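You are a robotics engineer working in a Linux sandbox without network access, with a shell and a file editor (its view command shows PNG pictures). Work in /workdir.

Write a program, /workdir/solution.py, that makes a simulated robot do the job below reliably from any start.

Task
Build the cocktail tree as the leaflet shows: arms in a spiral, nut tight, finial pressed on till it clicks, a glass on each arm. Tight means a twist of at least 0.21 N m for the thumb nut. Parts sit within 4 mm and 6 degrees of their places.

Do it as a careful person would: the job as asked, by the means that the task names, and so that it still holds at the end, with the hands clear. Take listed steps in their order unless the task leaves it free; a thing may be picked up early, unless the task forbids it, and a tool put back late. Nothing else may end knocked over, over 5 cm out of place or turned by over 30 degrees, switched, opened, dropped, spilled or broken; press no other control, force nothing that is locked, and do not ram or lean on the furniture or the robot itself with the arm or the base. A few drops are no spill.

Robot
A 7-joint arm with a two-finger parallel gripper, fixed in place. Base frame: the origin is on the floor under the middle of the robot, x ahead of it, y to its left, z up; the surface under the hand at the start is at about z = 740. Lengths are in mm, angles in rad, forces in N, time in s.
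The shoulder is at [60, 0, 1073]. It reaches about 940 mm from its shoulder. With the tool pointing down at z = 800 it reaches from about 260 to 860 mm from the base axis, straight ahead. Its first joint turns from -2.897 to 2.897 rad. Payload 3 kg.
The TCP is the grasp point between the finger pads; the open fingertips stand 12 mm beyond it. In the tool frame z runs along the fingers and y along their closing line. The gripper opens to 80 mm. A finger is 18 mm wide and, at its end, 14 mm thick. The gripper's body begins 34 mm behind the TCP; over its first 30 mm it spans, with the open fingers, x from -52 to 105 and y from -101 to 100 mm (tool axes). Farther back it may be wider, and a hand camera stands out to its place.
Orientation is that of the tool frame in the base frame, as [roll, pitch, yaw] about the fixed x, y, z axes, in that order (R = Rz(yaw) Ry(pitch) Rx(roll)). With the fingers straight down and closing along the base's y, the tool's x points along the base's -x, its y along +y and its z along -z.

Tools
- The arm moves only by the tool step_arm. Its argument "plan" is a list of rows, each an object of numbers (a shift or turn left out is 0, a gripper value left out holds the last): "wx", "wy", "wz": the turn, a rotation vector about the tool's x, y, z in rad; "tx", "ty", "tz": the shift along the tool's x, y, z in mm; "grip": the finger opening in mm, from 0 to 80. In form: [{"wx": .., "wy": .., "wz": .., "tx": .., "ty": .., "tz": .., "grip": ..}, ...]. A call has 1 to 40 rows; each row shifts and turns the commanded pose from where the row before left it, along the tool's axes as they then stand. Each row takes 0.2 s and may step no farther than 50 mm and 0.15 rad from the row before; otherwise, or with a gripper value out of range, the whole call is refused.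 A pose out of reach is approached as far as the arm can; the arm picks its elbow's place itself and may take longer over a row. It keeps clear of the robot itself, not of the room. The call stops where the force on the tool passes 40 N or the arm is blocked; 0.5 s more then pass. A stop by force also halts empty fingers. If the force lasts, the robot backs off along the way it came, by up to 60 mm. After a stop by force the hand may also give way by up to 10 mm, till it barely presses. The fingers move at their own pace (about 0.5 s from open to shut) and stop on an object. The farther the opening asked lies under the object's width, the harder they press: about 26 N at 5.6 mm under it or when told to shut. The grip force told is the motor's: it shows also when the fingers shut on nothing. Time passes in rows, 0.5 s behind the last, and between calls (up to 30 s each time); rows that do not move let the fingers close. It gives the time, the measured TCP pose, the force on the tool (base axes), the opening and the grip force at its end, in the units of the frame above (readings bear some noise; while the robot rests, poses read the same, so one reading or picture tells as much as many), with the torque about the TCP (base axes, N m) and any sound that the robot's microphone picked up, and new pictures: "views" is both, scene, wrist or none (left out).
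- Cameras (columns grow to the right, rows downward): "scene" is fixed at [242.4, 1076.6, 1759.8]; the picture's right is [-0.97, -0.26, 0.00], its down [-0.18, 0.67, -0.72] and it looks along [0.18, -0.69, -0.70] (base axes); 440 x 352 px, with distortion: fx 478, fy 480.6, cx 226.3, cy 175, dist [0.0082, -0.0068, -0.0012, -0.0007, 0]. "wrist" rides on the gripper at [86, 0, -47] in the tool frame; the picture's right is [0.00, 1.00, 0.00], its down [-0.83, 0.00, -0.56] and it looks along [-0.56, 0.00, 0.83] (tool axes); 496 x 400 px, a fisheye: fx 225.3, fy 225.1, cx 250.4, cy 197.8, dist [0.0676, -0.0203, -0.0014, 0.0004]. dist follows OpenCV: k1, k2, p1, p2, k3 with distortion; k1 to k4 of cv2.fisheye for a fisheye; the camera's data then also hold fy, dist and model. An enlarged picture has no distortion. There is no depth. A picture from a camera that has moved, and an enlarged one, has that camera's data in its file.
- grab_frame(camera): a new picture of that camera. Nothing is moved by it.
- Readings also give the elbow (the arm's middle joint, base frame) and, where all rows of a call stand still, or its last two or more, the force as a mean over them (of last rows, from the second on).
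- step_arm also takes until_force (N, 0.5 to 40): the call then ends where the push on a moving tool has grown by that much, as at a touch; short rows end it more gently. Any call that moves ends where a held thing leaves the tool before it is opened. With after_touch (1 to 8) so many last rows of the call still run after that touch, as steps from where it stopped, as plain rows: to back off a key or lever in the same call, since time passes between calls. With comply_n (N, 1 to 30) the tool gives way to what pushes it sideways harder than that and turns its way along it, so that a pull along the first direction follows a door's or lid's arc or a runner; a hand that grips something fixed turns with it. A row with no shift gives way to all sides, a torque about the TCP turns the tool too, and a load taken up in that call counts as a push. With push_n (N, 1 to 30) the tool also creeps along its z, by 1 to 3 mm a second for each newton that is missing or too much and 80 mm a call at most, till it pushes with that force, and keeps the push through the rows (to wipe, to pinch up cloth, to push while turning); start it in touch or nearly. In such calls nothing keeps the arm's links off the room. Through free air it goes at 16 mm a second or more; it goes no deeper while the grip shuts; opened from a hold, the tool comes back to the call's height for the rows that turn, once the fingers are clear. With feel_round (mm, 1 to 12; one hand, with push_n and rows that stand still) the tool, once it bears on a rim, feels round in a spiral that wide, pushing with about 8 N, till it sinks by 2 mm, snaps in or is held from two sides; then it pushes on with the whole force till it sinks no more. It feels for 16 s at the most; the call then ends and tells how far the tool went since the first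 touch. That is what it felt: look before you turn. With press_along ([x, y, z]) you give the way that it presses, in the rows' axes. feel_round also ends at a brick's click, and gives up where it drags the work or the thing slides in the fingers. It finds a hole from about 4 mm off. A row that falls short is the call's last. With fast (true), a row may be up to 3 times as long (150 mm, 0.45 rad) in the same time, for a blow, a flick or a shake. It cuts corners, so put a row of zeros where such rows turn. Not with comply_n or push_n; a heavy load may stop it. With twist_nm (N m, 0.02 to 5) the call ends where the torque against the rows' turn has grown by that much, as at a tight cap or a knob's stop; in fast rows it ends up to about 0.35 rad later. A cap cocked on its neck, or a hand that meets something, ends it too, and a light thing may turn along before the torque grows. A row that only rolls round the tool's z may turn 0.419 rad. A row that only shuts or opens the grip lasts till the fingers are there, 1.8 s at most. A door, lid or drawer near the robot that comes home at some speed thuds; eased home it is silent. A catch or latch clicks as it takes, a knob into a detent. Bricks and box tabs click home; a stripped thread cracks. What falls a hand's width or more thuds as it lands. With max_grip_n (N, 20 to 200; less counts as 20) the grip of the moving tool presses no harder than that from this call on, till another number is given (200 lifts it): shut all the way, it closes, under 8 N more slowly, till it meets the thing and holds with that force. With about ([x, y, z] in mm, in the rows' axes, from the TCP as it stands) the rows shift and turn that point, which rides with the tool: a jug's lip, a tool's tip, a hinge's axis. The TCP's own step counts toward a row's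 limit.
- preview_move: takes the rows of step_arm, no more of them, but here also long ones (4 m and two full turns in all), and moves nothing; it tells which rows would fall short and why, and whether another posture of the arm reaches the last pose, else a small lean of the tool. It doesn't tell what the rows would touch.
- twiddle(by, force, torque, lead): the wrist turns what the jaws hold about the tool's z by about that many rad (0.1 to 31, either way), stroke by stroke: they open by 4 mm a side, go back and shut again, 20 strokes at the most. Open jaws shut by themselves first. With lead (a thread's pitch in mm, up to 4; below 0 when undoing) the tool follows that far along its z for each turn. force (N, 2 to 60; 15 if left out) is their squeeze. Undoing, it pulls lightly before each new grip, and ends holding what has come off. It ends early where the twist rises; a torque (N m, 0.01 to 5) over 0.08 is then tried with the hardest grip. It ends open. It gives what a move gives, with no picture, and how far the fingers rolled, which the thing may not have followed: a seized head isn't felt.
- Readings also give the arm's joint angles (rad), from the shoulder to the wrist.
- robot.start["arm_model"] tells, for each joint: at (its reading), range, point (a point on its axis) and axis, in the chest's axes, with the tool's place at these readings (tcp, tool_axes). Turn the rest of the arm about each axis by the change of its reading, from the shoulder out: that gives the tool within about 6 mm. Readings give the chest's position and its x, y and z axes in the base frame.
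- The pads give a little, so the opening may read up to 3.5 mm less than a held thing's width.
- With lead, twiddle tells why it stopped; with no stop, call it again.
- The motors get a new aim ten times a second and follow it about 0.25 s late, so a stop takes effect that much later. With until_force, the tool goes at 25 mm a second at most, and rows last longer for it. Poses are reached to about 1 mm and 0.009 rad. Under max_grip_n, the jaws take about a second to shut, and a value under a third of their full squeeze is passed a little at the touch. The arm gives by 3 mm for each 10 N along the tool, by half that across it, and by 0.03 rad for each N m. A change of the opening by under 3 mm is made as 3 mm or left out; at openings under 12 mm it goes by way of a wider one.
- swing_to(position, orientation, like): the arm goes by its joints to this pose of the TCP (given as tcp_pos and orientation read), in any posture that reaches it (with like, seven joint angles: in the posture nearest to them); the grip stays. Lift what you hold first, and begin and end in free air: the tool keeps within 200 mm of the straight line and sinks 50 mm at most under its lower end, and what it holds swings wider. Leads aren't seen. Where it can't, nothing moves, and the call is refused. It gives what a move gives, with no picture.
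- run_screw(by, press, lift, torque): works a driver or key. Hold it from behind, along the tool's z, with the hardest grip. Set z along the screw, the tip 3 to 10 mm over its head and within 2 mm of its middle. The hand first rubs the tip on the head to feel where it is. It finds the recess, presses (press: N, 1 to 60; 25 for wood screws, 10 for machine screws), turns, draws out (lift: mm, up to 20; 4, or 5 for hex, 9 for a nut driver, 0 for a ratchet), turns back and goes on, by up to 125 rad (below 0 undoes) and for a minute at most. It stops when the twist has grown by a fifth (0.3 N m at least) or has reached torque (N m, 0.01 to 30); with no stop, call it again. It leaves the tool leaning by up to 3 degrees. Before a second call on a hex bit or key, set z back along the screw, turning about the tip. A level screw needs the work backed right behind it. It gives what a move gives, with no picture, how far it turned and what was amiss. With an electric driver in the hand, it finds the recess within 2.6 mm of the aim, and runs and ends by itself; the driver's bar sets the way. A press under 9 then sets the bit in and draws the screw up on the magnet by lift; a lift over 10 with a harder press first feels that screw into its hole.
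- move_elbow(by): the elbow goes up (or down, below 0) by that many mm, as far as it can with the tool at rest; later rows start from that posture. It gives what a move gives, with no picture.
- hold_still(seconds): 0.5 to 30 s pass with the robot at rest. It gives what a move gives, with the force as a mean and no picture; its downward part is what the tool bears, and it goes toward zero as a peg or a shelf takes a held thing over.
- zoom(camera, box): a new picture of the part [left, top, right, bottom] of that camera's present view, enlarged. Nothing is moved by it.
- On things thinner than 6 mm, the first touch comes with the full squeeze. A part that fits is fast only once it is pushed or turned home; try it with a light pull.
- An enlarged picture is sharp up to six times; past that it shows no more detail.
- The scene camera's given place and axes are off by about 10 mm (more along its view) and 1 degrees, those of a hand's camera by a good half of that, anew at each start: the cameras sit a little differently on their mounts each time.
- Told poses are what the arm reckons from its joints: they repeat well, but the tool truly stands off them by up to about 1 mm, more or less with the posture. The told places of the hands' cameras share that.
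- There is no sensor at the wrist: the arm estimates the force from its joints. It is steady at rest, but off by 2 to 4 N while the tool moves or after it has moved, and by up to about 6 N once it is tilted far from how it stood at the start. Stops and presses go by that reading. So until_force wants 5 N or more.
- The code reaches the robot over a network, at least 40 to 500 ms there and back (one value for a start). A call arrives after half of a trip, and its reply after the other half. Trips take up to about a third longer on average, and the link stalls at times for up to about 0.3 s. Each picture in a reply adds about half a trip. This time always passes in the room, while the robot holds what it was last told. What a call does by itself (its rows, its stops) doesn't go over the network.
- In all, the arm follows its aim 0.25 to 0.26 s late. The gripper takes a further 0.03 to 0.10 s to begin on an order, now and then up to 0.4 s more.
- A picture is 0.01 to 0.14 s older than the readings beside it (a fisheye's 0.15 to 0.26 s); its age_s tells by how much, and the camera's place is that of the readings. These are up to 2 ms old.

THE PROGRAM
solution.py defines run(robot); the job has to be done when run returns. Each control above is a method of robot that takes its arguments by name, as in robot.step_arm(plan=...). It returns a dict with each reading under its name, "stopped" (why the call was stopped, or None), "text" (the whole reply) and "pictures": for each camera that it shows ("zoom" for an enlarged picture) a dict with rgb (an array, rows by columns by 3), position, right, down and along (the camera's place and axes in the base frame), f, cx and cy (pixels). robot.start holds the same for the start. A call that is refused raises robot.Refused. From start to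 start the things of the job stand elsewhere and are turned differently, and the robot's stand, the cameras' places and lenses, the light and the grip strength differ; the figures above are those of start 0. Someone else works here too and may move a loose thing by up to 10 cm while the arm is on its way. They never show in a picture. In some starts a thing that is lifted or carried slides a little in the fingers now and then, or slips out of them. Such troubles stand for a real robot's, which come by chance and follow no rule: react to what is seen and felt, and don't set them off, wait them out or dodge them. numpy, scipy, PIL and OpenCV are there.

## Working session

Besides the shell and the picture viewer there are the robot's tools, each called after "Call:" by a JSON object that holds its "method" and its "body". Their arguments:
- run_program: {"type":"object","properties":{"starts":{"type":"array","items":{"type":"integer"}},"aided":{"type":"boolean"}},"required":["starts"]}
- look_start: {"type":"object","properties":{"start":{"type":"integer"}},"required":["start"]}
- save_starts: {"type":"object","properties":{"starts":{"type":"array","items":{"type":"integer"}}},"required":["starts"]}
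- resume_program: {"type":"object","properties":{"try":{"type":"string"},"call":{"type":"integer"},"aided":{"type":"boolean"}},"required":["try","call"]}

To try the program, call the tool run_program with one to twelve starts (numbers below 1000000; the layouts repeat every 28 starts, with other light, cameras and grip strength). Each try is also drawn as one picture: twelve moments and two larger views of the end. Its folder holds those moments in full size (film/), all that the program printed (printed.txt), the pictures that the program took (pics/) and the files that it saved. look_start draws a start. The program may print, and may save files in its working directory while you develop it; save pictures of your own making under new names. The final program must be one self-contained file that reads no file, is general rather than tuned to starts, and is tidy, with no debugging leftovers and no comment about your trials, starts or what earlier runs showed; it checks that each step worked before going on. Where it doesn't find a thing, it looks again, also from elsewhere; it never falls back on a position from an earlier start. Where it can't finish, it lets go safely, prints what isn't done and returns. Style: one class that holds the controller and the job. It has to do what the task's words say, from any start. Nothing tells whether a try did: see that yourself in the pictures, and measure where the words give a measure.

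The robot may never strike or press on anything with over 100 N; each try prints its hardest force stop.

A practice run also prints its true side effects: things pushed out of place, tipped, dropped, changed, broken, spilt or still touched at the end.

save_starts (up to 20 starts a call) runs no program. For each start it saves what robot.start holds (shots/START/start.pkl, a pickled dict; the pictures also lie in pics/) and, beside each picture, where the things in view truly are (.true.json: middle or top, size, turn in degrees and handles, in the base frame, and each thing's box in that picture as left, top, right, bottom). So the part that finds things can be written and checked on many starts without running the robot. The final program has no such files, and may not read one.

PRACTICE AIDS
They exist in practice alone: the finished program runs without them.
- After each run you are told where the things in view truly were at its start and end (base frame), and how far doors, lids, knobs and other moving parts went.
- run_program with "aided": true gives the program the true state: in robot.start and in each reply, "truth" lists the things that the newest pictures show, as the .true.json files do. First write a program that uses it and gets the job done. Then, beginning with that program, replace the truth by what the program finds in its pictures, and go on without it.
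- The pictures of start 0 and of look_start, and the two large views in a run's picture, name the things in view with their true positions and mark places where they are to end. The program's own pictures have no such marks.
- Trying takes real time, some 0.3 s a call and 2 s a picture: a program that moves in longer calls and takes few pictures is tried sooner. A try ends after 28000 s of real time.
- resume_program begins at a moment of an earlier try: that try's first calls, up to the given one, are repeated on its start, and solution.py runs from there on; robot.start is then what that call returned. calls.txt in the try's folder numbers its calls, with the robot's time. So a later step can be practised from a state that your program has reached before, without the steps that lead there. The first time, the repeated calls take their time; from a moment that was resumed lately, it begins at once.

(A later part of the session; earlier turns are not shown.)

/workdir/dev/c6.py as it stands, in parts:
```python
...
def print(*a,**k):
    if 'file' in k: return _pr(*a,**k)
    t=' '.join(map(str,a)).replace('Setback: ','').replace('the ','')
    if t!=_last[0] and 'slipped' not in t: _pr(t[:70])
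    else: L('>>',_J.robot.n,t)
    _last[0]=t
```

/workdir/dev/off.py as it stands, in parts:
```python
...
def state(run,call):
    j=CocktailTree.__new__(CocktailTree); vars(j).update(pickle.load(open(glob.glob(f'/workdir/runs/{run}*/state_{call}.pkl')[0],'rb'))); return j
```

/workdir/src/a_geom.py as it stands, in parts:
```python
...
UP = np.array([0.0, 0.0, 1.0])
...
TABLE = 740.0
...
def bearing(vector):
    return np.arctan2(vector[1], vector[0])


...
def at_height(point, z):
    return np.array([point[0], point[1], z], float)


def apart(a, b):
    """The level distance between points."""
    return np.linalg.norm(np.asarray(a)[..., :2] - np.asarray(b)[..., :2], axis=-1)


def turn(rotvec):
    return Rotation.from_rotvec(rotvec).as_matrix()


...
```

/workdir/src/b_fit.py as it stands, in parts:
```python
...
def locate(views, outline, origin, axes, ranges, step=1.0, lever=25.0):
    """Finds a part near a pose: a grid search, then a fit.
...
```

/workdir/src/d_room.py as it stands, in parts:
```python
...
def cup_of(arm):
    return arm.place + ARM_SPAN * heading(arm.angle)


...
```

```bash
cd /workdir; cat src/c_map.py; cat dev/harness.py; cat dev/c6.py; cat dev/off.py; cat dev/lg.sh; ls runs | tail -30
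```

```text
# ------------------------------------------------------- the table from above

def plan_view(view, tint, z, cell=2.0, steepest=1.0):
    """Lays a picture onto the level plane at z; tints are told against the table's."""
    extent = (view.eye[2] - z) * np.tan(steepest)
    ticks = np.arange(-extent, extent, cell)
    points = np.stack(np.broadcast_arrays(view.eye[0] + ticks[:, None], view.eye[1] + ticks, z), axis=-1)
    pixels = project(view, points)
    colour = tints(sample(view.rgb, pixels)) - tint
    seen = (np.isfinite(colour[..., 0]) & ~behind_hand(view, points) & (apart(points, view.eye) < extent - 2 * cell)
            & (np.linalg.norm(pixels - view.centre, axis=-1) < 1.08 * view.focus[0]))
    red, blue, light = np.where(seen[..., None], colour, 0).transpose(2, 0, 1).astype(np.float32)
    green = seen & (np.abs(red) < 0.12) & (np.abs(blue) < 0.13) & (light > -1.3)
    smooth = [cv2.blur(a.astype(np.float32), (int(70 / cell),) * 2) for a in (light * green, green)]
    light = light - (smooth[0] + 0.01 * np.sum(light * green) / (1 + green.sum())) / (smooth[1] + 0.01)
    return Record(points=points, cell=cell, seen=seen, red=red, blue=blue, light=light, green=green)


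def ring_mean(plan, layer, inner, outer):
    """The mean of a layer over the seen cells of a ring about each cell."""
    ticks = np.arange(-int(outer / plan.cell), int(outer / plan.cell) + 1) * plan.cell
    radius = np.hypot(ticks[:, None], ticks)
    kernel = ((radius >= inner) & (radius <= outer)).astype(np.float32)
    kernel /= kernel.sum()
    total, seen = (cv2.filter2D(a.astype(np.float32), -1, kernel, borderType=cv2.BORDER_CONSTANT)
                   for a in (layer * plan.seen, plan.seen))
    return total / np.maximum(seen, 0.7)


def layer_at(plan, layer, points):
    cells = np.round((points - plan.points[0, 0])[..., :2] / plan.cell).astype(int).clip(0, len(layer) - 1)
    return layer[cells[..., 0], cells[..., 1]]


def all_round(plan, layer, inner, outer, place):
    """The mean of a layer over the worse half of the twelve sectors of a ring."""
    spokes = heading(np.arange(48) * PI / 24)[:, None] * np.linspace(inner, outer, 5)[:, None]
    return np.sort(layer_at(plan, layer, place + spokes).reshape(12, -1).mean(1))[:6].mean()


def spot_rings(plan, rings, spacing):
    """Places, with a score from 0 to 1, where each (layer, inner, outer) ring is filled."""
    score = np.prod([ring_mean(plan, *band) for band in rings], axis=0)
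    score = cv2.GaussianBlur(score, (0, 0), 1.0)
    tops = np.argwhere((score > 0.25) & (score == ndimage.maximum_filter(score, int(spacing / plan.cell))))
    places = [plan.points[i, j] for i, j in tops]
    found = [(at_height(p, TABLE), np.prod([all_round(plan, *band, p) for band in rings])) for p in places]
    return sorted(found, key=lambda item: -item[1])


def spot_foot(view, tint):
    """Where a dark disc as large as the tree's foot shows on the table, or None."""
    plan = plan_view(view, tint, TABLE + FOOT_EDGE, 3.0, 1.05)
    dark = (plan.light < -0.15) & (plan.red > 0.1) & (plan.red < 0.6) & (plan.blue > 0.08)
    found = spot_rings(plan, [(dark, 0, 40), (dark, 45, 60), (plan.green, 72, 85)], 100)
    return found[0][0] if found and found[0][1] > 0.05 else None


def spot_arms(plan):
    """The hubs, angles and scores of the arms that lie in a plan view."""
    brass = plan.seen & (plan.red > 0.12) & ((plan.red - plan.blue > 0.2) | (plan.light > 0.2))
    other = np.where(plan.seen, ~brass, 0.7)
    angles = np.radians(np.arange(0, 360, 2.0))
    shapes = [(brass, line((30, 0, 0), (72, 0, 0), 12)), (brass, ring(10.5, 0, count=12)),
              (other, np.vstack([line((22, y, 0), (56, y, 0), 8) for y in (-17, 17)])),
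              (other, ring(23, 0, count=12)[2:-1])]
    found = []
    for cup, score in spot_rings(plan, [(brass, 0, 19), (brass, 15, 19), (other, 34, 40)], 40):
        for layer, shape in shapes:
            points = cup + (shape[:, :3] - [ARM_SPAN, 0, 0]) @ turn(-angles[:, None] * UP)
            score = score * layer_at(plan, layer, points).mean(1)
        score = ndimage.gaussian_filter1d(score, 1.0, mode="wrap")
        angle = angles[score.argmax()]
        found.append((cup - ARM_SPAN * heading(angle), score.max(), angle))
    return found


def orange_cells(plan):
    return (plan.red > 0.45) & (plan.red + 0.45 * plan.blue > 0.32)


def spot_bands(plan):
    """Places, with a score, of orange patches on the open table that are as large as a glass's band."""
    labels, count = ndimage.label(ndimage.binary_closing(orange_cells(plan), iterations=2))
    found = []
    for label in range(1, count + 1):
        points = plan.points[labels == label]
        place = at_height(points.mean(0), TABLE)
        if len(points) * plan.cell ** 2 > 120 and 16 < apart(points, place).max() < 36:
            found.append((place, 0.5 * layer_at(plan, plan.green, place + ring(48, 0)[:, :3]).mean() ** 0.5))
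    return found


def spot_strays(plan, eye, room, columns):
    """Places, with a score, of small things on the table for which neither the columns nor the leaflet account."""
    def sight(height):
        points = plan.points[stray]
        return eye + (points - eye) * (eye[2] - TABLE - height) / (eye[2] - points[:, 2:])

    stray = plan.seen & (~plan.green | (plan.red + plan.blue > 0.18))
    local = ((sight(0) - room.origin) @ room.axes)[:, :2]
    stray[stray] = np.all((local > room.low) & (local < room.high), axis=1)
    for column in columns:
        stray[stray] = ~screened(eye, plan.points[stray], column[None], 4.0)
    plain = ~stray
    stray &= apart(plan.points, eye) < 410
    for height in np.arange(0, LEAFLET_TOP, 25):
        stray[stray] = room_gaps(room, np.insert(sight(height), 3, 12.0, axis=1)) > 0
    return [(place, 0.6 * score) for place, score in spot_rings(plan, [(stray, 0, 8), (plain, 26, 32)], 30)]


def new_part(kind, place, angle=0.0, **facts):
    """A part's record: score and slant tell how well it was spotted, exact that its outline was fitted."""
    return Record(**{"kind": kind, "place": place, "angle": angle, "tipped": 0,
                     "score": 1.0, "slant": 0.0, "exact": False, **facts})


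def columns_of(part):
    """Upright cylinders that hold a part, as rows of x, y, radius, top and bottom."""
    radius, height = BULK[part.kind]
    steps, bottom = [(0, radius)], part.place[2]
    if part.kind == "arm":
        steps = [(0, HUB_RADIUS), (20, 6), (30, 6), (40, 6), (50, 6), (60, 6), (ARM_SPAN, CUP_RADIUS)]
    elif part.tipped:
        steps, height = [(0, radius + 3), (part.exact * height / 2, radius)], 2 * radius
    return np.array([[*(part.place + along * heading(part.angle))[:2], width, bottom + height, bottom]
                     for along, width in steps])


def screened(eye, points, columns, slack):
    """Whether one of the columns holds a point or stands between it and the eye, for a point or for rows of them."""
    points = points[..., None, :]
    sight, aside = eye - points, columns[:, :2] - points[..., :2]
    enter, leave = ((z - points[..., 2]) / sight[..., 2] for z in (columns[:, 4] - slack, columns[:, 3] + slack))
    nearest = np.sum(aside * sight[..., :2], axis=-1) / (np.sum(sight[..., :2] ** 2, axis=-1) + 1e-6)
    enter, leave = enter.clip(0, None), leave.clip(None, 1)
    miss = apart(np.clip(nearest, enter, leave)[..., None] * sight, aside)
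    return np.any((miss < columns[:, 2] + slack) & (enter < leave), axis=-1)


def overlap(a, b):
    a, b = columns_of(a), columns_of(b)
    return bool(np.any(apart(a[:, None], b) < 0.85 * (a[:, None, 2] + b[:, 2])))


def spot_parts(view, tint, room, tree, known, lost):
    """The known loose parts, brought up to date by a wide picture.

    tree holds the tree's columns. Whatever else lies about is taken for a part of the kind that is lost.
    """
    low = plan_view(view, tint, TABLE + 8)
    high = plan_view(view, tint, TABLE + GLASS_HEIGHT - 4)
    grey = (low.red > 0.1) & (low.red < 0.55) & (low.blue > 0.06) & (low.light > -0.6)
    middle = plan_view(view, tint, TABLE + GLASS_RADIUS + 8)
    orange, by_table = orange_cells(low), ndimage.binary_dilation(low.green, iterations=10)
    marked = (high.light < -0.17) | (high.red > 0.15)
    candidates = {
        "arm": spot_arms(low),
        "finial": spot_rings(low, [(orange, 0, 8), (orange, 8, 13), (orange, 0, 13), (by_table & ~orange, 30, 37)], 40),
        "glass": spot_rings(high, [(marked, 19, 22.5), (~marked, 0, 12), (high.green, 30, 38)], 40),
        "nut": spot_rings(low, [(grey, 6, 12), (low.green, 23, 29)], 26),
        "spacer": spot_rings(low, [(low.light < -0.4, 3, 10), (low.green & (low.light > -0.5), 22, 28)], 20),
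        "tipped glass": spot_bands(middle) if lost == "glass" else []}
    fresh, columns = [], tree
    for name, found in candidates.items():
        for place, score, *angle in found:
            part = new_part(name.split()[-1], place, *angle, tipped=int("tipped" in name),
                            score=score, slant=apart(place, view.eye))
            top = GLASS_RADIUS + 8 if part.tipped else BULK[part.kind][1] - 5
            if score > LEAST_SCORE and not screened(view.eye, place + top * UP, columns, 6.0):
                fresh.append(part)
                columns = np.vstack([columns, columns_of(part)])
    if lost in ("spacer", "nut", "finial"):
        columns = np.vstack([columns, *[columns_of(old) for old in known if old.kind != lost]])
        fresh += [new_part(lost, place, tipped=int(lost != "finial"), score=score, slant=apart(place, view.eye))
                  for place, score in spot_strays(low, view.eye, room, columns) if score > LEAST_SCORE]

    parts = list(fresh)
    for old in known:
        plan, radii = (high, [17, 21, 25]) if old.kind == "glass" else (low, [5, 8, 11])
        rims = old.place + heading(ALL_ROUND)[:, None] * np.array(radii)[:, None]
        gone = layer_at(plan, plan.green & (plan.light > -0.17), rims).mean() > 0.9
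        if old.tipped and old.kind == "glass":
            gone = layer_at(middle, middle.seen & ~orange_cells(middle), rims).all()
        twin = next((new for new in fresh if new.kind == old.kind and overlap(new, old)), None)
        if twin is None:
            parts += [] if gone else [old]
        elif (apart(columns_of(twin)[-1], columns_of(old)[-1]) < (45 if twin.tipped or old.tipped else 10)
              and old.score - old.slant / 800 > twin.score - twin.slant / 800):
            vars(twin).update(vars(old))
    kept = []
    for part in sorted(parts, key=lambda p: -p.score - 0.3 * (p.kind in ("arm", "finial"))):
        if not any(overlap(part, other) for other in kept):
            kept.append(part)
    return kept


def chart_room(views, tint, foot):
    """The table's frame and edges, the walls beside it and the leaflet on it.

    The frame has its origin at the foot, its x away from the robot and its y to the left.
    """
    plans = [plan_view(view, tint, TABLE, 4.0, 1.08) for view in views]
    for plan in plans:
        labels, _ = ndimage.label(ndimage.binary_opening(plan.green, iterations=3))
        plan.green = labels == np.bincount(labels[labels > 0], minlength=2)[1:].argmax() + 1
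    top = np.vstack([plan.points[plan.green][:, :2] for plan in plans]).astype(np.float32)
    ahead = bearing(foot - SHOULDER)
    axes = turn((ahead + wrap(np.radians(cv2.minAreaRect(top)[2]) - ahead, PI / 2)) * UP)
    places, green, warmth = (np.concatenate(layers) for layers in zip(*[
        ((p.points[p.seen] - foot) @ axes, p.green[p.seen], (p.red - p.blue)[p.seen]) for p in plans]))
    low, high = np.percentile(places[green, :2], [0.1, 99.9], axis=0)

    walls = []
    for axis, side in ((0, 1), (1, 1), (1, -1)):
        edge = high[axis] if side > 0 else -low[axis]
        along = places[:, 1 - axis]
        beyond = (np.abs(side * places[:, axis] - edge - 90) < 50) & (along > low[1 - axis]) & (along < high[1 - axis])
        if beyond.sum() < 200 or np.median(warmth[beyond]) < WOOD_WARMTH:
            walls.append((side * LEVEL[axis], edge))

    cell = 6.0
    cells = np.round((places[green, :2] - low) / cell).astype(int)
    covered = np.ones(np.round((high - low) / cell).astype(int) + 1, bool)
    covered[tuple(cells[((cells >= 0) & (cells < covered.shape)).all(1)].T)] = False
    covered[:int((FOOT_RADIUS + 30 - low[0]) / cell)] = False
    labels, _ = ndimage.label(ndimage.binary_opening(covered, np.ones((12, 25))))
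    behind = labels[:, int((-150 - low[1]) / cell):int((150 - low[1]) / cell)]
    leaflet = None
    if behind.any():
        spread = np.argwhere(labels == np.bincount(behind[behind > 0]).argmax()) * cell + low
        front = spread[spread[:, 0] < spread[:, 0].min() + 60]
        leaflet = (front[:, 0].min() - cell, front[:, 1].min() - cell, front[:, 1].max() + cell)
    return Record(origin=foot, axes=axes, low=low, high=high, walls=walls, leaflet=leaflet)


# ===== dev harness
import pickle, base64, os, time, sys
np.set_printoptions(suppress=True,precision=2,linewidth=200)
os.makedirs('fits',exist_ok=True)
_log=open('log.txt','w',buffering=1)
def L(*a): print(*a,file=_log)
_STD=('time_s','tcp_pos','orientation','ft_force','moment','finger_gap','grip_force','joint angles','elbow','chest','joints allow','mean force')
class Spy:
    def __init__(s,r,n=0): s._r=r; s.n=n; s.start=r.start; s.Refused=r.Refused
    def __getattr__(s,k):
        f=getattr(s._r,k)
        def g(**kw):
            try: r=f(**kw)
            except s.Refused as e:
                L('REFUSED',k,e); raise
            s.n+=1
            if k not in('zoom','grab_frame','preview_move'):
                fr=sys._getframe(1); names=[]
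                while fr and len(names)<9:
                    names.append(fr.f_code.co_name); fr=fr.f_back
                names=[n for n in names if n not in('call','follow','move','persist','build','run','do_step','w','<module>','custom')][:3]
                ex=[l for l in r['text'].split('\n') if l and not l.startswith(_STD+('stops so far','stopped'))]
                L(f"{s.n} t{r['time_s']:.0f} {'<'.join(names)} p{r['tcp_pos']} F{r['ft_force']} Mz{r['moment'][2]} g{r['finger_gap']} e{(r['elbow']-SHOULDER)@heading(bearing(r['tcp_pos']-SHOULDER)+PI/2):.0f} q{np.round(r['joint angles'][2::2],1)}",r['stopped'] or '',ex or '')
            return r
        return g
def _draw(view,items,text='',size=420):
    im=view.rgb.astype(np.uint8); P=[]
    for outline,o,A in items:
        e=seen_edges(view,outline,o,A); P.append(project(view,o+e[:,:3]@A.T))
    P=np.vstack(P); k=size/max(im.shape[:2])
    im=cv2.resize(im,None,fx=k,fy=k,interpolation=cv2.INTER_AREA)
    for p in ((P+.5)*k-.5).clip(-1e3,1e3): cv2.circle(im,(int(p[0]*16),int(p[1]*16)),12,(0,255,255),-1,cv2.LINE_AA,4)
    cv2.putText(im,text,(3,28),0,.45,(255,255,0),1); return im[:,:,::-1]
_locate=locate; _J=None; _best={}
def locate(views,outline,origin,axes,ranges,*a,**k):
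    r=_locate(views,outline,origin,axes,ranges,*a,**k)
    name=getattr(outline,'__name__','x').replace('_outline',''); key=(_J.robot.n,name)
    if r.share>=_best.get(key,-1):
        _best[key]=r.share
        d=(r.origin-origin)@axes; w=Rotation.from_matrix(axes.T@r.axes).as_rotvec()
        L(f'   fit {_J.robot.n} {name} {sys._getframe(1).f_code.co_name} share {r.share:.2f} at {r.origin} d{d} w{np.round(w*57.3,1)}')
        cv2.imwrite(f'fits/{_J.robot.n:03d}_{name}.jpg',_draw(views[0],[(outline,r.origin,r.axes)],f'{r.share:.2f} {np.round(d,1)}'))
        if KEEP:
            v=dict(vars(views[0])); v['rgb']=cv2.imencode('.png',v['rgb'].astype(np.uint8))[1]; v.pop('tone')
            pickle.dump((v,origin,axes,ranges,a,k),open(f'fits/{_J.robot.n:03d}_{name}.pkl','wb'))
    return r
def _state(j): return {k:v for k,v in vars(j).items() if k not in('robot',)}
_persist=CocktailTree.persist
def _p(self,action,*a):
    L('==',self.robot.n,action.__name__,a,time.strftime('%M:%S'))
    pickle.dump(_state(self),open(f'state_{self.robot.n}.pkl','wb'))
    if STOP and (action.__name__,*a)==STOP: raise SystemExit
    r=_persist(self,action,*a)
    if action.__name__=='survey':
        L('mount',self.mount*[1,1,1,57,57,57],'foot',self.foot,'first',np.degrees(self.first_angle),'room',self.room.low,self.room.high,np.degrees(bearing(self.room.axes[:,0])),self.room.walls,self.room.leaflet)
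        L(' '.join(f'{p.kind[:2]}({p.place[0]:.0f},{p.place[1]:.0f}){p.score:.2f}' for p in self.parts))
    return r
CocktailTree.persist=_p
_tw=CocktailTree.twist_stood
def _tw2(self):
    r=_tw(self); L('TWIST %.2f'%r); return r
CocktailTree.twist_stood=_tw2
_print=print
def print(*a,**k):
    if 'file' not in k: _print('>>',_J.robot.n,*a,file=_log); _print(_J.robot.n,*a)
    else: _print(*a,**k)
def run(robot):
    global _J
    try:
        if STATE is None:
            _J=CocktailTree(Spy(robot)); _J.build()
        else:
            _J=CocktailTree.__new__(CocktailTree); vars(_J).update(pickle.loads(base64.b64decode(STATE))); _J.robot=Spy(robot,CALL); _J.fell_short=False
            for p in _J.parts+_J.doubted: vars(p).setdefault('tipped',False)
            custom(_J)
    except SystemExit: pass
def custom(j):
    for step in STEPS:
        if step not in j.built: j.persist(j.do_step,*step)
SEED=1
_call=CocktailTree.call; _D={}
def _dropping(j,control,**kw):
    h=j.held
    if control=='step_arm' and h is not None and not h.astray and sys._getframe(2).f_code.co_name=='travel' and len(kw['plan'])>3:
        if not _D:
            r=_D['r']=np.random.default_rng(int(abs(j.foot[1]))//5+1000*SEED)
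            _D['at']={('arm',r.integers(6)),('spacer',r.integers(5)),('nut',5),('finial',5),('glass',r.integers(6))}
        step=STEPS[len(j.built)]
        if step in _D['at']:
            _D['at'].remove(step); rows=kw['plan']; k=_D['r'].integers(1,len(rows)-1)
            rows=[dict(r) for r in rows[:k+2]]; rows[k]['grip']=min(80.,j.gap+16)
            _call(j,'step_arm',plan=rows); print('DROP',*step,f'row {k}/{len(kw["plan"])} r {apart(j.tcp,j.foot):.0f} z {j.tcp[2]-TABLE:.0f}')
            _call(j,'step_arm',plan=[{'grip':0.}]); j.reply=dict(j.reply,stopped='dropped'); return j.reply
    return _call(j,control,**kw)
CocktailTree.call=_dropping
_p0=CocktailTree.persist
def _p1(j,action,*a):
    try: return _p0(j,action,*a)
    except RuntimeError as e:
        if action.__name__=='do_step' and a[0] in('nut','finial'):
            print('GAVE UP',*a); j.recover(); j.at_tree=False
            if j.held is not None: j.put_down()
            j.built.append(a)
            if a[0]=='nut': j.built.append(('finial',5)); raise
        else: raise
CocktailTree.persist=_p1
_pr=print; _last=[None]
def print(*a,**k):
    if 'file' in k: return _pr(*a,**k)
    t=' '.join(map(str,a)).replace('Setback: ','').replace('the ','')
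    if t!=_last[0] and 'slipped' not in t: _pr(t[:70])
    else: L('>>',_J.robot.n,t)
    _last[0]=t
# offline access to the controller with a saved state
import glob,pickle,sys,time
for _f in sorted(glob.glob('/workdir/src/?_*.py')): exec(open(_f).read())
np.set_printoptions(suppress=True,precision=2,linewidth=200)
def state(run,call):
    j=CocktailTree.__new__(CocktailTree); vars(j).update(pickle.load(open(glob.glob(f'/workdir/runs/{run}*/state_{call}.pkl')[0],'rb'))); return j
#!/bin/bash
# lg.sh run from to
awk -v a=$2 -v b=$3 '{n=($1=="=="||$1==">>"||$1=="fit")?$2:$1; if(n+0>=a&&n+0<=b)print}' /workdir/runs/$1/log.txt | cut -c1-${4:-230}
026_start17
027_start101
027_start20
027_start202
027_start21
027_start22
027_start23
027_start24
027_start25
027_start26
027_start27
027_start311
027_start403
028_start25
029_start23
030_start21
031_start20
032_start25
033_start0
033_start1
033_start10
033_start11
033_start2
033_start3
033_start4
033_start5
033_start6
033_start7
033_start8
033_start9
```

```bash
cd /workdir; ls runs | sed 's/_start.*//' | sort | uniq -c | tr '\n' ' '; echo; for d in runs/02[0-7]_*; do n=$(grep -c "slipped" $d/printed.txt); if [ $n -gt 0 ]; then echo $d $(grep slipped $d/printed.txt | sed 's/.*the \([a-z]*\) slipped.*/\1/' | tr '\n' ' '); fi; done
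```

```text
      1 002       1 003       1 004       1 005       1 006       1 007       1 008       1 009       6 010       1 011       1 012       1 013       1 014       1 015       1 016       1 017       1 018       1 019       4 020      10 021       6 022      12 023       1 024       1 025       1 026      12 027       1 028       1 029       1 030       1 031       1 032      12 033 
runs/021_start10 arm
runs/021_start2 arm glass
runs/022_start4 glass
runs/023_start0 spacer
runs/023_start10 arm
runs/027_start20 finial finial glass
runs/027_start23 spacer
runs/027_start25 nut
runs/027_start26 arm arm arm
```

```bash
cd /workdir; cat dev/ed.py; for r in 033_start4 033_start11; do echo == $r; head -20 runs/$r/printed.txt; ls runs/$r/state_* | sed 's/.*state_//' | sort -n | tr '\n' ' '; ls runs/$r/fits | wc -l; done
```

```text
def ed(f,*pairs):
    p='/workdir/'+f; s=open(p).read()
    for a,b in zip(pairs[::2],pairs[1::2]):
        assert s.count(a)==1,(f,s.count(a),a[:70])
        s=s.replace(a,b)
    open(p,'w').write(s)
def between(f,a,b,new):
    p='/workdir/'+f; s=open(p).read(); assert s.count(a)==1,(s.count(a),a)
    i=s.index(a); j=s.index(b,i+1) if b else len(s)
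    open(p,'w').write(s[:i]+new+s[j:])
== 033_start4
36 DROP arm 0 row 21/29 r 96 z 206
44 arm is not where it seemed.
55 fingers missed arm.
249 arm is not where it seemed.
350 DROP spacer 4 row 4/14 r 173 z 119
391 no arm is in sight.
397 hand has no room to take arm.
424 no arm is in sight.
430 hand has no room to take arm.
457 no arm is in sight.
467 arm is not where it seemed.
502 no arm is in sight.
508 hand has no room to take arm.
535 no arm is in sight.
541 hand has no room to take arm.
541 Stopped, as hand has no room to take arm. Not done: arm 6, nut, finial
0.pkl 1.pkl 11.pkl 13.pkl 27.pkl 81.pkl 99.pkl 122.pkl 141.pkl 168.pkl 186.pkl 211.pkl 242.pkl 339.pkl 371.pkl 541.pkl 543.pkl 126
== 033_start11
239 DROP spacer 4 row 3/18 r 409 z 92
300 DROP arm 5 row 18/30 r 103 z 207
329 arm is not where it seemed.
364 no arm is in sight.
373 arm is not where it seemed.
408 no arm is in sight.
417 arm is not where it seemed.
422 hand has no room to take arm.
451 arm is not where it seemed.
474 no arm is in sight.
483 arm is not where it seemed.
495 Stopped, as arm is not where it seemed. Not done: arm 6, nut, finial, 
0.pkl 1.pkl 11.pkl 13.pkl 27.pkl 53.pkl 72.pkl 96.pkl 115.pkl 139.pkl 161.pkl 185.pkl 205.pkl 230.pkl 277.pkl 495.pkl 497.pkl 132
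```

```bash
cd /workdir; dev/lg.sh 033_start11 296 335 200; python3 - <<'E'
import cv2,glob,numpy as np
fs=[f for r,ns in (('033_start4',(44,249,467)),('033_start11',(329,373,417))) for n in ns for f in glob.glob(f'/workdir/runs/{r}/fits/{n:03d}_arm.jpg')]
print(fs)
ims=[cv2.imread(f) for f in fs]
ims=[cv2.copyMakeBorder(i,0,420-i.shape[0],0,420-i.shape[1],0) for i in ims]
while len(ims)<6: ims.append(ims[0]*0)
cv2.imwrite('/workdir/v/m.png',np.vstack([np.hstack(ims[:3]),np.hstack(ims[3:6])]))
E
```

```text
296 t516 _dropping<close_in<grab p[308.0, 664.8, 800.5] F[-1.6, -1.4, -0.1] Mz-0.06 g30.2 e-116 q[ 0.7 -0.6 -1.8]  
297 t519 _dropping<close_in<grab p[308.3, 664.8, 759.8] F[1.9, -1.4, -0.4] Mz-0.21 g30.2 e-114 q[ 0.7 -0.6 -1.8]  
298 t520 _dropping<close_in<grab p[307.1, 665.2, 754.5] F[1.5, -2.2, -0.5] Mz-0.21 g30.2 e-113 q[ 0.7 -0.6 -1.8]  
299 t521 _dropping<set_grip<pinch p[307.1, 665.2, 754.5] F[1.2, -2.3, -0.3] Mz-0.25 g7.1 e-113 q[ 0.7 -0.6 -1.8]  
300 t526 _dropping<travel<bring_camera p[464.7, 487.4, 947.4] F[2.7, -1.8, 0.8] Mz-0.01 g23.2 e-44 q[ 0.4 -0.2 -0.1]  ['heard: thud']
>> 300 DROP arm 5 row 18/30 r 103 z 207
301 t527 _dropping<travel<bring_camera p[464.7, 487.3, 947.3] F[2.7, -1.9, 0.5] Mz0.0 g0.0 e-44 q[ 0.4 -0.2 -0.1]  
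302 t528 _dropping<set_grip<check_hold p[464.7, 487.3, 947.3] F[2.8, -1.9, 0.7] Mz-0.03 g0.0 e-44 q[ 0.4 -0.2 -0.1]  
>> 302 arm slipped out of fingers.
303 t529 _dropping<rise<recover p[465.2, 486.9, 984.9] F[1.6, 0.6, 1.4] Mz-0.07 g0.0 e-38 q[ 0.5 -0.1 -0.1]  
305 t532 _dropping<travel<look_out p[327.1, 484.7, 1050.5] F[2.4, -0.4, -0.6] Mz-0.25 g79.9 e-18 q[ 0.6 -0.3 -0.8]  
307 t540 _dropping<travel<look_out p[456.1, 258.6, 1050.6] F[1.7, -0.4, 0.8] Mz-0.14 g79.9 e14 q[0.3 0.4 1.3]  
309 t548 _dropping<travel<look_out p[247.4, 654.8, 1050.1] F[0.3, 0.7, -1.6] Mz-0.29 g79.9 e-48 q[ 0.7 -0.6 -0.5]  
311 t556 _dropping<travel<look_out p[677.8, 74.6, 1050.5] F[1.8, 0.0, -0.1] Mz-0.11 g79.9 e-21 q[0.1 0.2 1. ]  
313 t562 _dropping<travel<look_out p[367.5, 606.8, 1049.6] F[1.1, 2.3, 0.3] Mz-0.31 g79.9 e-46 q[ 0.6 -0.3  0.1]  
315 t567 _dropping<travel<look_out p[711.7, 189.1, 1049.5] F[0.5, -3.0, 2.5] Mz-0.23 g79.9 e-33 q[ 0.3 -0.1  0.4]  
317 t574 _dropping<travel<look_out p[133.8, 605.7, 1050.2] F[2.6, 0.5, -0.6] Mz-0.25 g79.9 e-71 q[ 0.7 -0.   1. ]  
319 t580 _dropping<travel<look_out p[462.9, 31.8, 1049.0] F[2.8, 0.6, -0.9] Mz-0.29 g79.9 e11 q[ 0.1 -0.1 -0.4]  
321 t585 _dropping<travel<look_out p[314.2, 328.0, 1049.2] F[1.9, -2.0, -0.1] Mz-0.32 g79.9 e40 q[0.6 0.2 0.2]  
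323 t594 _dropping<travel<reach_for p[357.8, 562.5, 913.7] F[2.0, -1.6, 2.0] Mz-0.17 g30.2 e124 q[-0.8  0.2  2.1]  
324 t595 _dropping<raise_elbow<travel p[358.4, 562.6, 914.2] F[2.0, -1.7, 2.2] Mz-0.17 g30.2 e123 q[-0.8  0.2  2.1]  ['out of reach, approached as far as the arm can: row 1']
326 t597 _dropping<raise_elbow<travel p[358.4, 562.6, 914.2] F[2.0, -1.8, 2.3] Mz-0.18 g30.2 e123 q[-0.8  0.2  2.1]  ['out of reach, approached as far as the arm can: row 1']
327 t599 _dropping<travel<reach_for p[358.2, 561.2, 770.6] F[1.2, -0.4, 2.9] Mz-0.23 g30.2 e160 q[-0.8  0.5  2. ]  
328 t600 _dropping<raise_elbow<travel p[357.5, 561.2, 770.4] F[2.5, 0.0, 2.0] Mz-0.18 g30.2 e137 q[-0.7  0.3  2.1]  ['out of reach, approached as far as the arm can: row 1']
   fit 329 arm locate_on_end share 0.29 at [370.23 542.62 740.01] d[3.64 1.31 0.01] w[-0.  -0.  -5.5]
>> 329 arm is not where it seemed.
330 t602 _dropping<rise<recover p[356.9, 561.3, 920.2] F[3.1, -0.5, -1.0] Mz-0.31 g30.2 e143 q[-0.9  0.3  2. ]  
332 t606 _dropping<raise_elbow<travel p[357.7, 561.2, 920.0] F[3.0, -0.2, -1.5] Mz-0.33 g30.2 e120 q[-0.8  0.2  2.1]  ['out of reach, approached as far as the arm can: row 1']
333 t608 _dropping<travel<unwind p[302.7, 459.3, 1049.8] F[0.4, 0.3, 2.6] Mz0.11 g30.2 e-25 q[-0.9 -0.1  1.6]  
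334 t611 _dropping<unwind<reach_for p[303.7, 459.4, 1050.4] F[1.0, 1.1, 0.1] Mz-0.05 g30.2 e1 q[ 0.  -0.   1.5]  
335 t614 _dropping<travel<reach_for p[357.3, 561.5, 914.9] F[1.5, -0.9, 1.0] Mz-0.12 g30.2 e127 q[-0.8  0.2  2. ]  
['/workdir/runs/033_start4/fits/044_arm.jpg', '/workdir/runs/033_start4/fits/249_arm.jpg', '/workdir/runs/033_start4/fits/467_arm.jpg', '/workdir/runs/033_start11/fits/329_arm.jpg', '/workdir/runs/033_start11/fits/373_arm.jpg', '/workdir/runs/033_start11/fits/417_arm.jpg']
```

View /workdir/v/m.png

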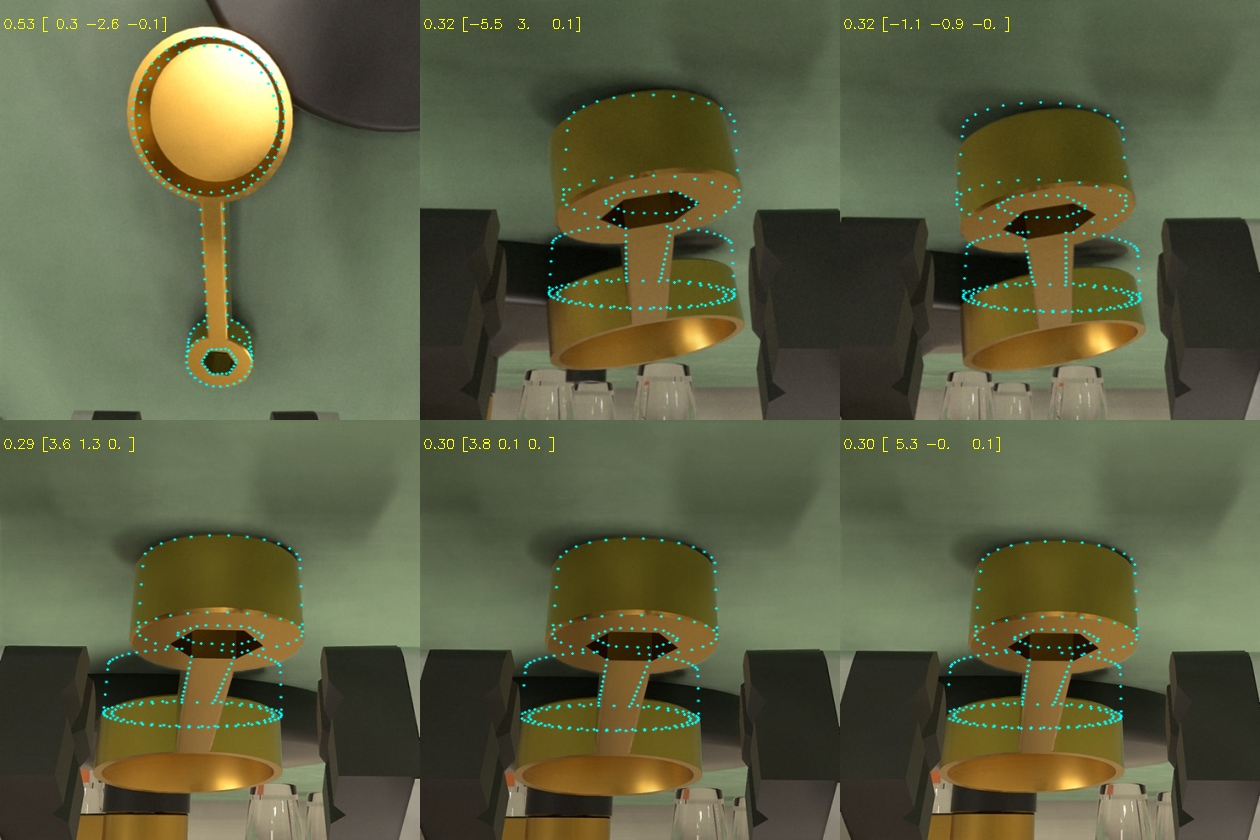

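```bash
cd /workdir; ls runs/033_start11 | grep -v state_; cat > /tmp/t1.py <<'E'
exec(open('/workdir/dev/off.py').read())
for run,call in (('033_start4',541),('033_start11',495)):
    j=state(run,call); print(run,j.foot,np.degrees(j.first_angle),len(j.built))
    for p in j.parts+j.doubted:
        if p.kind=='arm': print('  ',p.place,round(np.degrees(p.angle)),p.score,'hub r',apart(p.place,j.foot).round(),'cup r',apart(cup_of(p),j.foot).round())
E
python3 /tmp/t1.py; dev/lg.sh 033_start4 380 400 200; ls runs/033_start11/fits/*329* 
```

```text
calls.txt
film
film.png
fits
log.txt
pics
printed.txt
solution.py
033_start4 [426.51 342.83 740.  ] -119.66508896140031 10
   [440.47 489.8  740.  ] 286 0.41758971070690665 hub r 148.0 cup r 72.0
   [440.47 489.8  740.  ] 286 0.41758971070690665 hub r 148.0 cup r 72.0
033_start11 [426.63 391.95 740.  ] -119.80642966161687 10
   [366.37 547.74 740.  ] 300 0.0 hub r 167.0 cup r 79.0
   [366.37 547.74 740.  ] 300 0.0 hub r 167.0 cup r 79.0
   [366.37 547.74 740.  ] 300 0.0 hub r 167.0 cup r 79.0
380 t728 _dropping<travel<look_out p[380.3, 599.4, 1050.0] F[0.5, -1.2, 0.5] Mz0.04 g79.9 e-29 q[ 0.4 -0.2  0.1]  
382 t734 _dropping<travel<look_out p[722.4, 148.8, 1051.4] F[-0.9, 0.9, 0.1] Mz0.16 g79.9 e-10 q[0.  0.1 0.3]  
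384 t740 _dropping<travel<look_out p[129.6, 553.6, 1049.1] F[0.2, 0.6, 0.7] Mz0.17 g79.9 e-35 q[0.5 0.1 0.8]  
386 t746 _dropping<travel<look_out p[460.4, -17.2, 1050.7] F[0.2, 0.7, -0.5] Mz0.2 g79.9 e-15 q[-0.2 -0.2 -0.4]  
388 t750 _dropping<travel<look_out p[312.7, 277.0, 1050.5] F[-0.4, -0.6, -0.3] Mz0.13 g79.9 e29 q[0.3 0.2 0.2]  
390 t758 _dropping<travel<look_out p[511.1, 393.3, 1049.2] F[-2.0, 0.2, 0.7] Mz-0.1 g79.9 e-1 q[ 0.2 -0.2 -2.7]  
>> 391 no arm is in sight.
392 t760 _dropping<rise<recover p[511.0, 393.3, 1049.3] F[-2.0, 0.0, 0.7] Mz-0.1 g79.9 e-1 q[ 0.2 -0.2 -2.7]  
394 t775 _dropping<travel<reach_for p[433.1, 518.5, 918.8] F[0.0, -0.3, 0.6] Mz0.05 g30.1 e133 q[-0.9  0.3  2.1]  
395 t777 _dropping<travel<reach_for p[432.3, 520.0, 915.5] F[0.8, -1.4, -0.1] Mz-0.03 g30.1 e140 q[-0.9  0.3  2.1]  
396 t778 _dropping<raise_elbow<travel p[432.4, 520.0, 915.5] F[0.9, -1.5, -0.2] Mz-0.01 g30.1 e140 q[-0.9  0.3  2.1]  ['out of reach, approached as far as the arm can: row 1']
>> 397 hand has no room to take arm.
398 t780 _dropping<rise<recover p[432.4, 519.4, 919.9] F[1.0, -0.6, -0.2] Mz-0.17 g30.1 e144 q[-0.9  0.3  2. ]  
400 t787 _dropping<raise_elbow<travel p[432.4, 519.5, 919.9] F[-0.9, -1.9, 0.9] Mz-0.03 g30.1 e136 q[-0.9  0.3  2.1]  ['out of reach, approached as far as the arm can: row 1']
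runs/033_start11/fits/329_arm.jpg
runs/033_start11/fits/329_arm.pkl
```

```bash
cd /workdir; dev/lg.sh 033_start4 38 60 190; cat > /tmp/t2.py <<'E'
exec(open('/workdir/dev/off.py').read())
def load(f):
    v,origin,axes,ranges,a,k=pickle.load(open(f,'rb'))
    v['rgb']=cv2.imdecode(v['rgb'],1).astype(np.float32); v['tone']=cv2.GaussianBlur(np.sqrt(v['rgb']),(0,0),0.8)
    return Record(**v),origin,axes
for r,ns in (('033_start4',(44,249,467)),('033_start11',(329,373,417))):
    for n in ns:
        view,o,A=load(f'/workdir/runs/{r}/fits/{n:03d}_arm.pkl'); ang=bearing(A[:,0]); t=time.time()
        for raised,pitch in ((1.5,-0.14),(14,0.14)):
            f=locate([view],arm_outline,at_height(o,TABLE+raised),turn(ang*UP)@turn([0,pitch,0]),[10,10,1.9,0.2,0.06,0.12],2.0,40)
            print(r,n,round(f.share,2),f.origin,np.degrees(Rotation.from_matrix(f.axes).as_euler('xyz')),round(time.time()-t,1))
E
python3 /tmp/t2.py
```

```text
38 t107 _dropping<set_grip<check_hold p[456.3, 433.7, 946.6] F[-2.8, -0.5, -1.4] Mz0.06 g0.0 e-21 q[ 0.3  0.1 -1. ]  
>> 38 arm slipped out of fingers.
39 t108 _dropping<rise<recover p[456.1, 432.6, 984.3] F[-1.2, 0.3, -0.5] Mz-0.04 g0.0 e-16 q[ 0.3  0.1 -1. ]  
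41 t113 _dropping<travel<reach_for p[442.7, 480.9, 914.4] F[-0.5, -1.4, 1.4] Mz0.17 g30.1 e-20 q[ 0.2 -0.3 -0.8]  
43 t116 _dropping<travel<reach_for p[446.1, 479.3, 820.5] F[-0.8, -1.5, 0.2] Mz0.16 g30.1 e-25 q[ 0.2 -0.3 -0.7]  
   fit 44 arm locate_on_end share 0.53 at [435.49 503.68 739.94] d[ 0.35 -2.55 -0.06] w[-0.   0.   2.2]
>> 44 arm is not where it seemed.
45 t117 _dropping<rise<recover p[445.5, 478.9, 919.2] F[-1.6, -1.0, 0.2] Mz-0.02 g30.1 e-21 q[ 0.2 -0.3 -0.7]  
47 t121 _dropping<travel<reach_for p[230.0, 432.8, 913.9] F[-0.3, 0.2, 0.6] Mz0.07 g30.1 e-13 q[ 0.6  0.2 -2.1]  
49 t123 _dropping<travel<reach_for p[229.8, 433.2, 818.9] F[-0.5, 0.9, -1.5] Mz0.07 g30.1 e-57 q[ 0.5  0.  -2. ]  
   fit 50 arm locate_on_end share 0.93 at [175.55 437.94 741.11] d[0.84 0.95 1.11] w[-0.  -0.  -0.4]
51 t125 _dropping<close_in<grab p[230.8, 432.9, 799.4] F[-1.0, 0.0, 0.8] Mz0.09 g30.1 e-64 q[ 0.5 -0.  -1.9]  
52 t127 _dropping<close_in<grab p[231.2, 433.6, 758.0] F[-0.5, 0.2, -0.5] Mz0.23 g30.1 e-73 q[ 0.4 -0.1 -1.9]  
53 t128 _dropping<close_in<grab p[231.4, 433.7, 755.1] F[-0.4, 0.3, -0.3] Mz0.19 g30.1 e-74 q[ 0.4 -0.1 -1.9]  
54 t129 _dropping<set_grip<pinch p[231.4, 433.7, 755.2] F[-0.5, 0.4, -0.2] Mz0.17 g0.0 e-74 q[ 0.4 -0.1 -1.9]  
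55 t130 _dropping<set_grip<pinch p[231.3, 433.6, 755.1] F[-0.4, 0.4, -0.3] Mz0.18 g30.1 e-74 q[ 0.4 -0.1 -1.9]  
>> 55 fingers missed arm.
56 t132 _dropping<rise<recover p[231.1, 432.3, 920.1] F[-0.6, 0.3, -0.4] Mz0.09 g30.1 e-10 q[ 0.6  0.2 -2.1]  
58 t134 _dropping<travel<reach_for p[246.6, 486.9, 915.3] F[-1.7, 0.9, -0.8] Mz0.17 g30.1 e-46 q[ 0.6  0.  -2.1]  
60 t136 _dropping<travel<reach_for p[247.6, 487.4, 820.4] F[-1.5, 0.2, -0.1] Mz0.02 g30.1 e-73 q[ 0.5 -0.1 -2. ]  
033_start4 44 0.95 [434.57 500.58 742.91] [ -9.16  -5.69 -71.96] 1.1
033_start4 44 0.5 [436.32 502.5  753.54] [  4.7    5.1  -71.55] 1.8
033_start4 249 0.87 [435.16 501.46 743.03] [ -9.67  -5.44 -71.95] 1.0
033_start4 249 0.51 [444.53 492.93 754.48] [-12.9    5.09 -77.42] 1.7
033_start4 467 0.86 [435.39 501.83 743.  ] [ -9.68  -5.39 -71.92] 0.8
033_start4 467 0.48 [447.49 501.06 754.62] [-11.89   5.03 -79.49] 1.5
033_start11 329 0.85 [368.02 545.11 742.58] [ -0.45  -7.1  -65.5 ] 0.9
033_start11 329 0.45 [370.09 558.07 756.63] [ -5.     4.62 -66.53] 1.6
033_start11 373 0.87 [367.86 545.24 742.44] [ -0.46  -7.08 -65.55] 0.9
033_start11 373 0.29 [378.34 549.06 754.35] [ -2.87  12.44 -52.04] 1.8
033_start11 417 0.87 [367.84 544.96 742.41] [ -0.48  -7.12 -65.54] 1.0
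033_start11 417 0.36 [372.02 558.94 755.42] [  8.39   9.87 -51.08] 1.6
```

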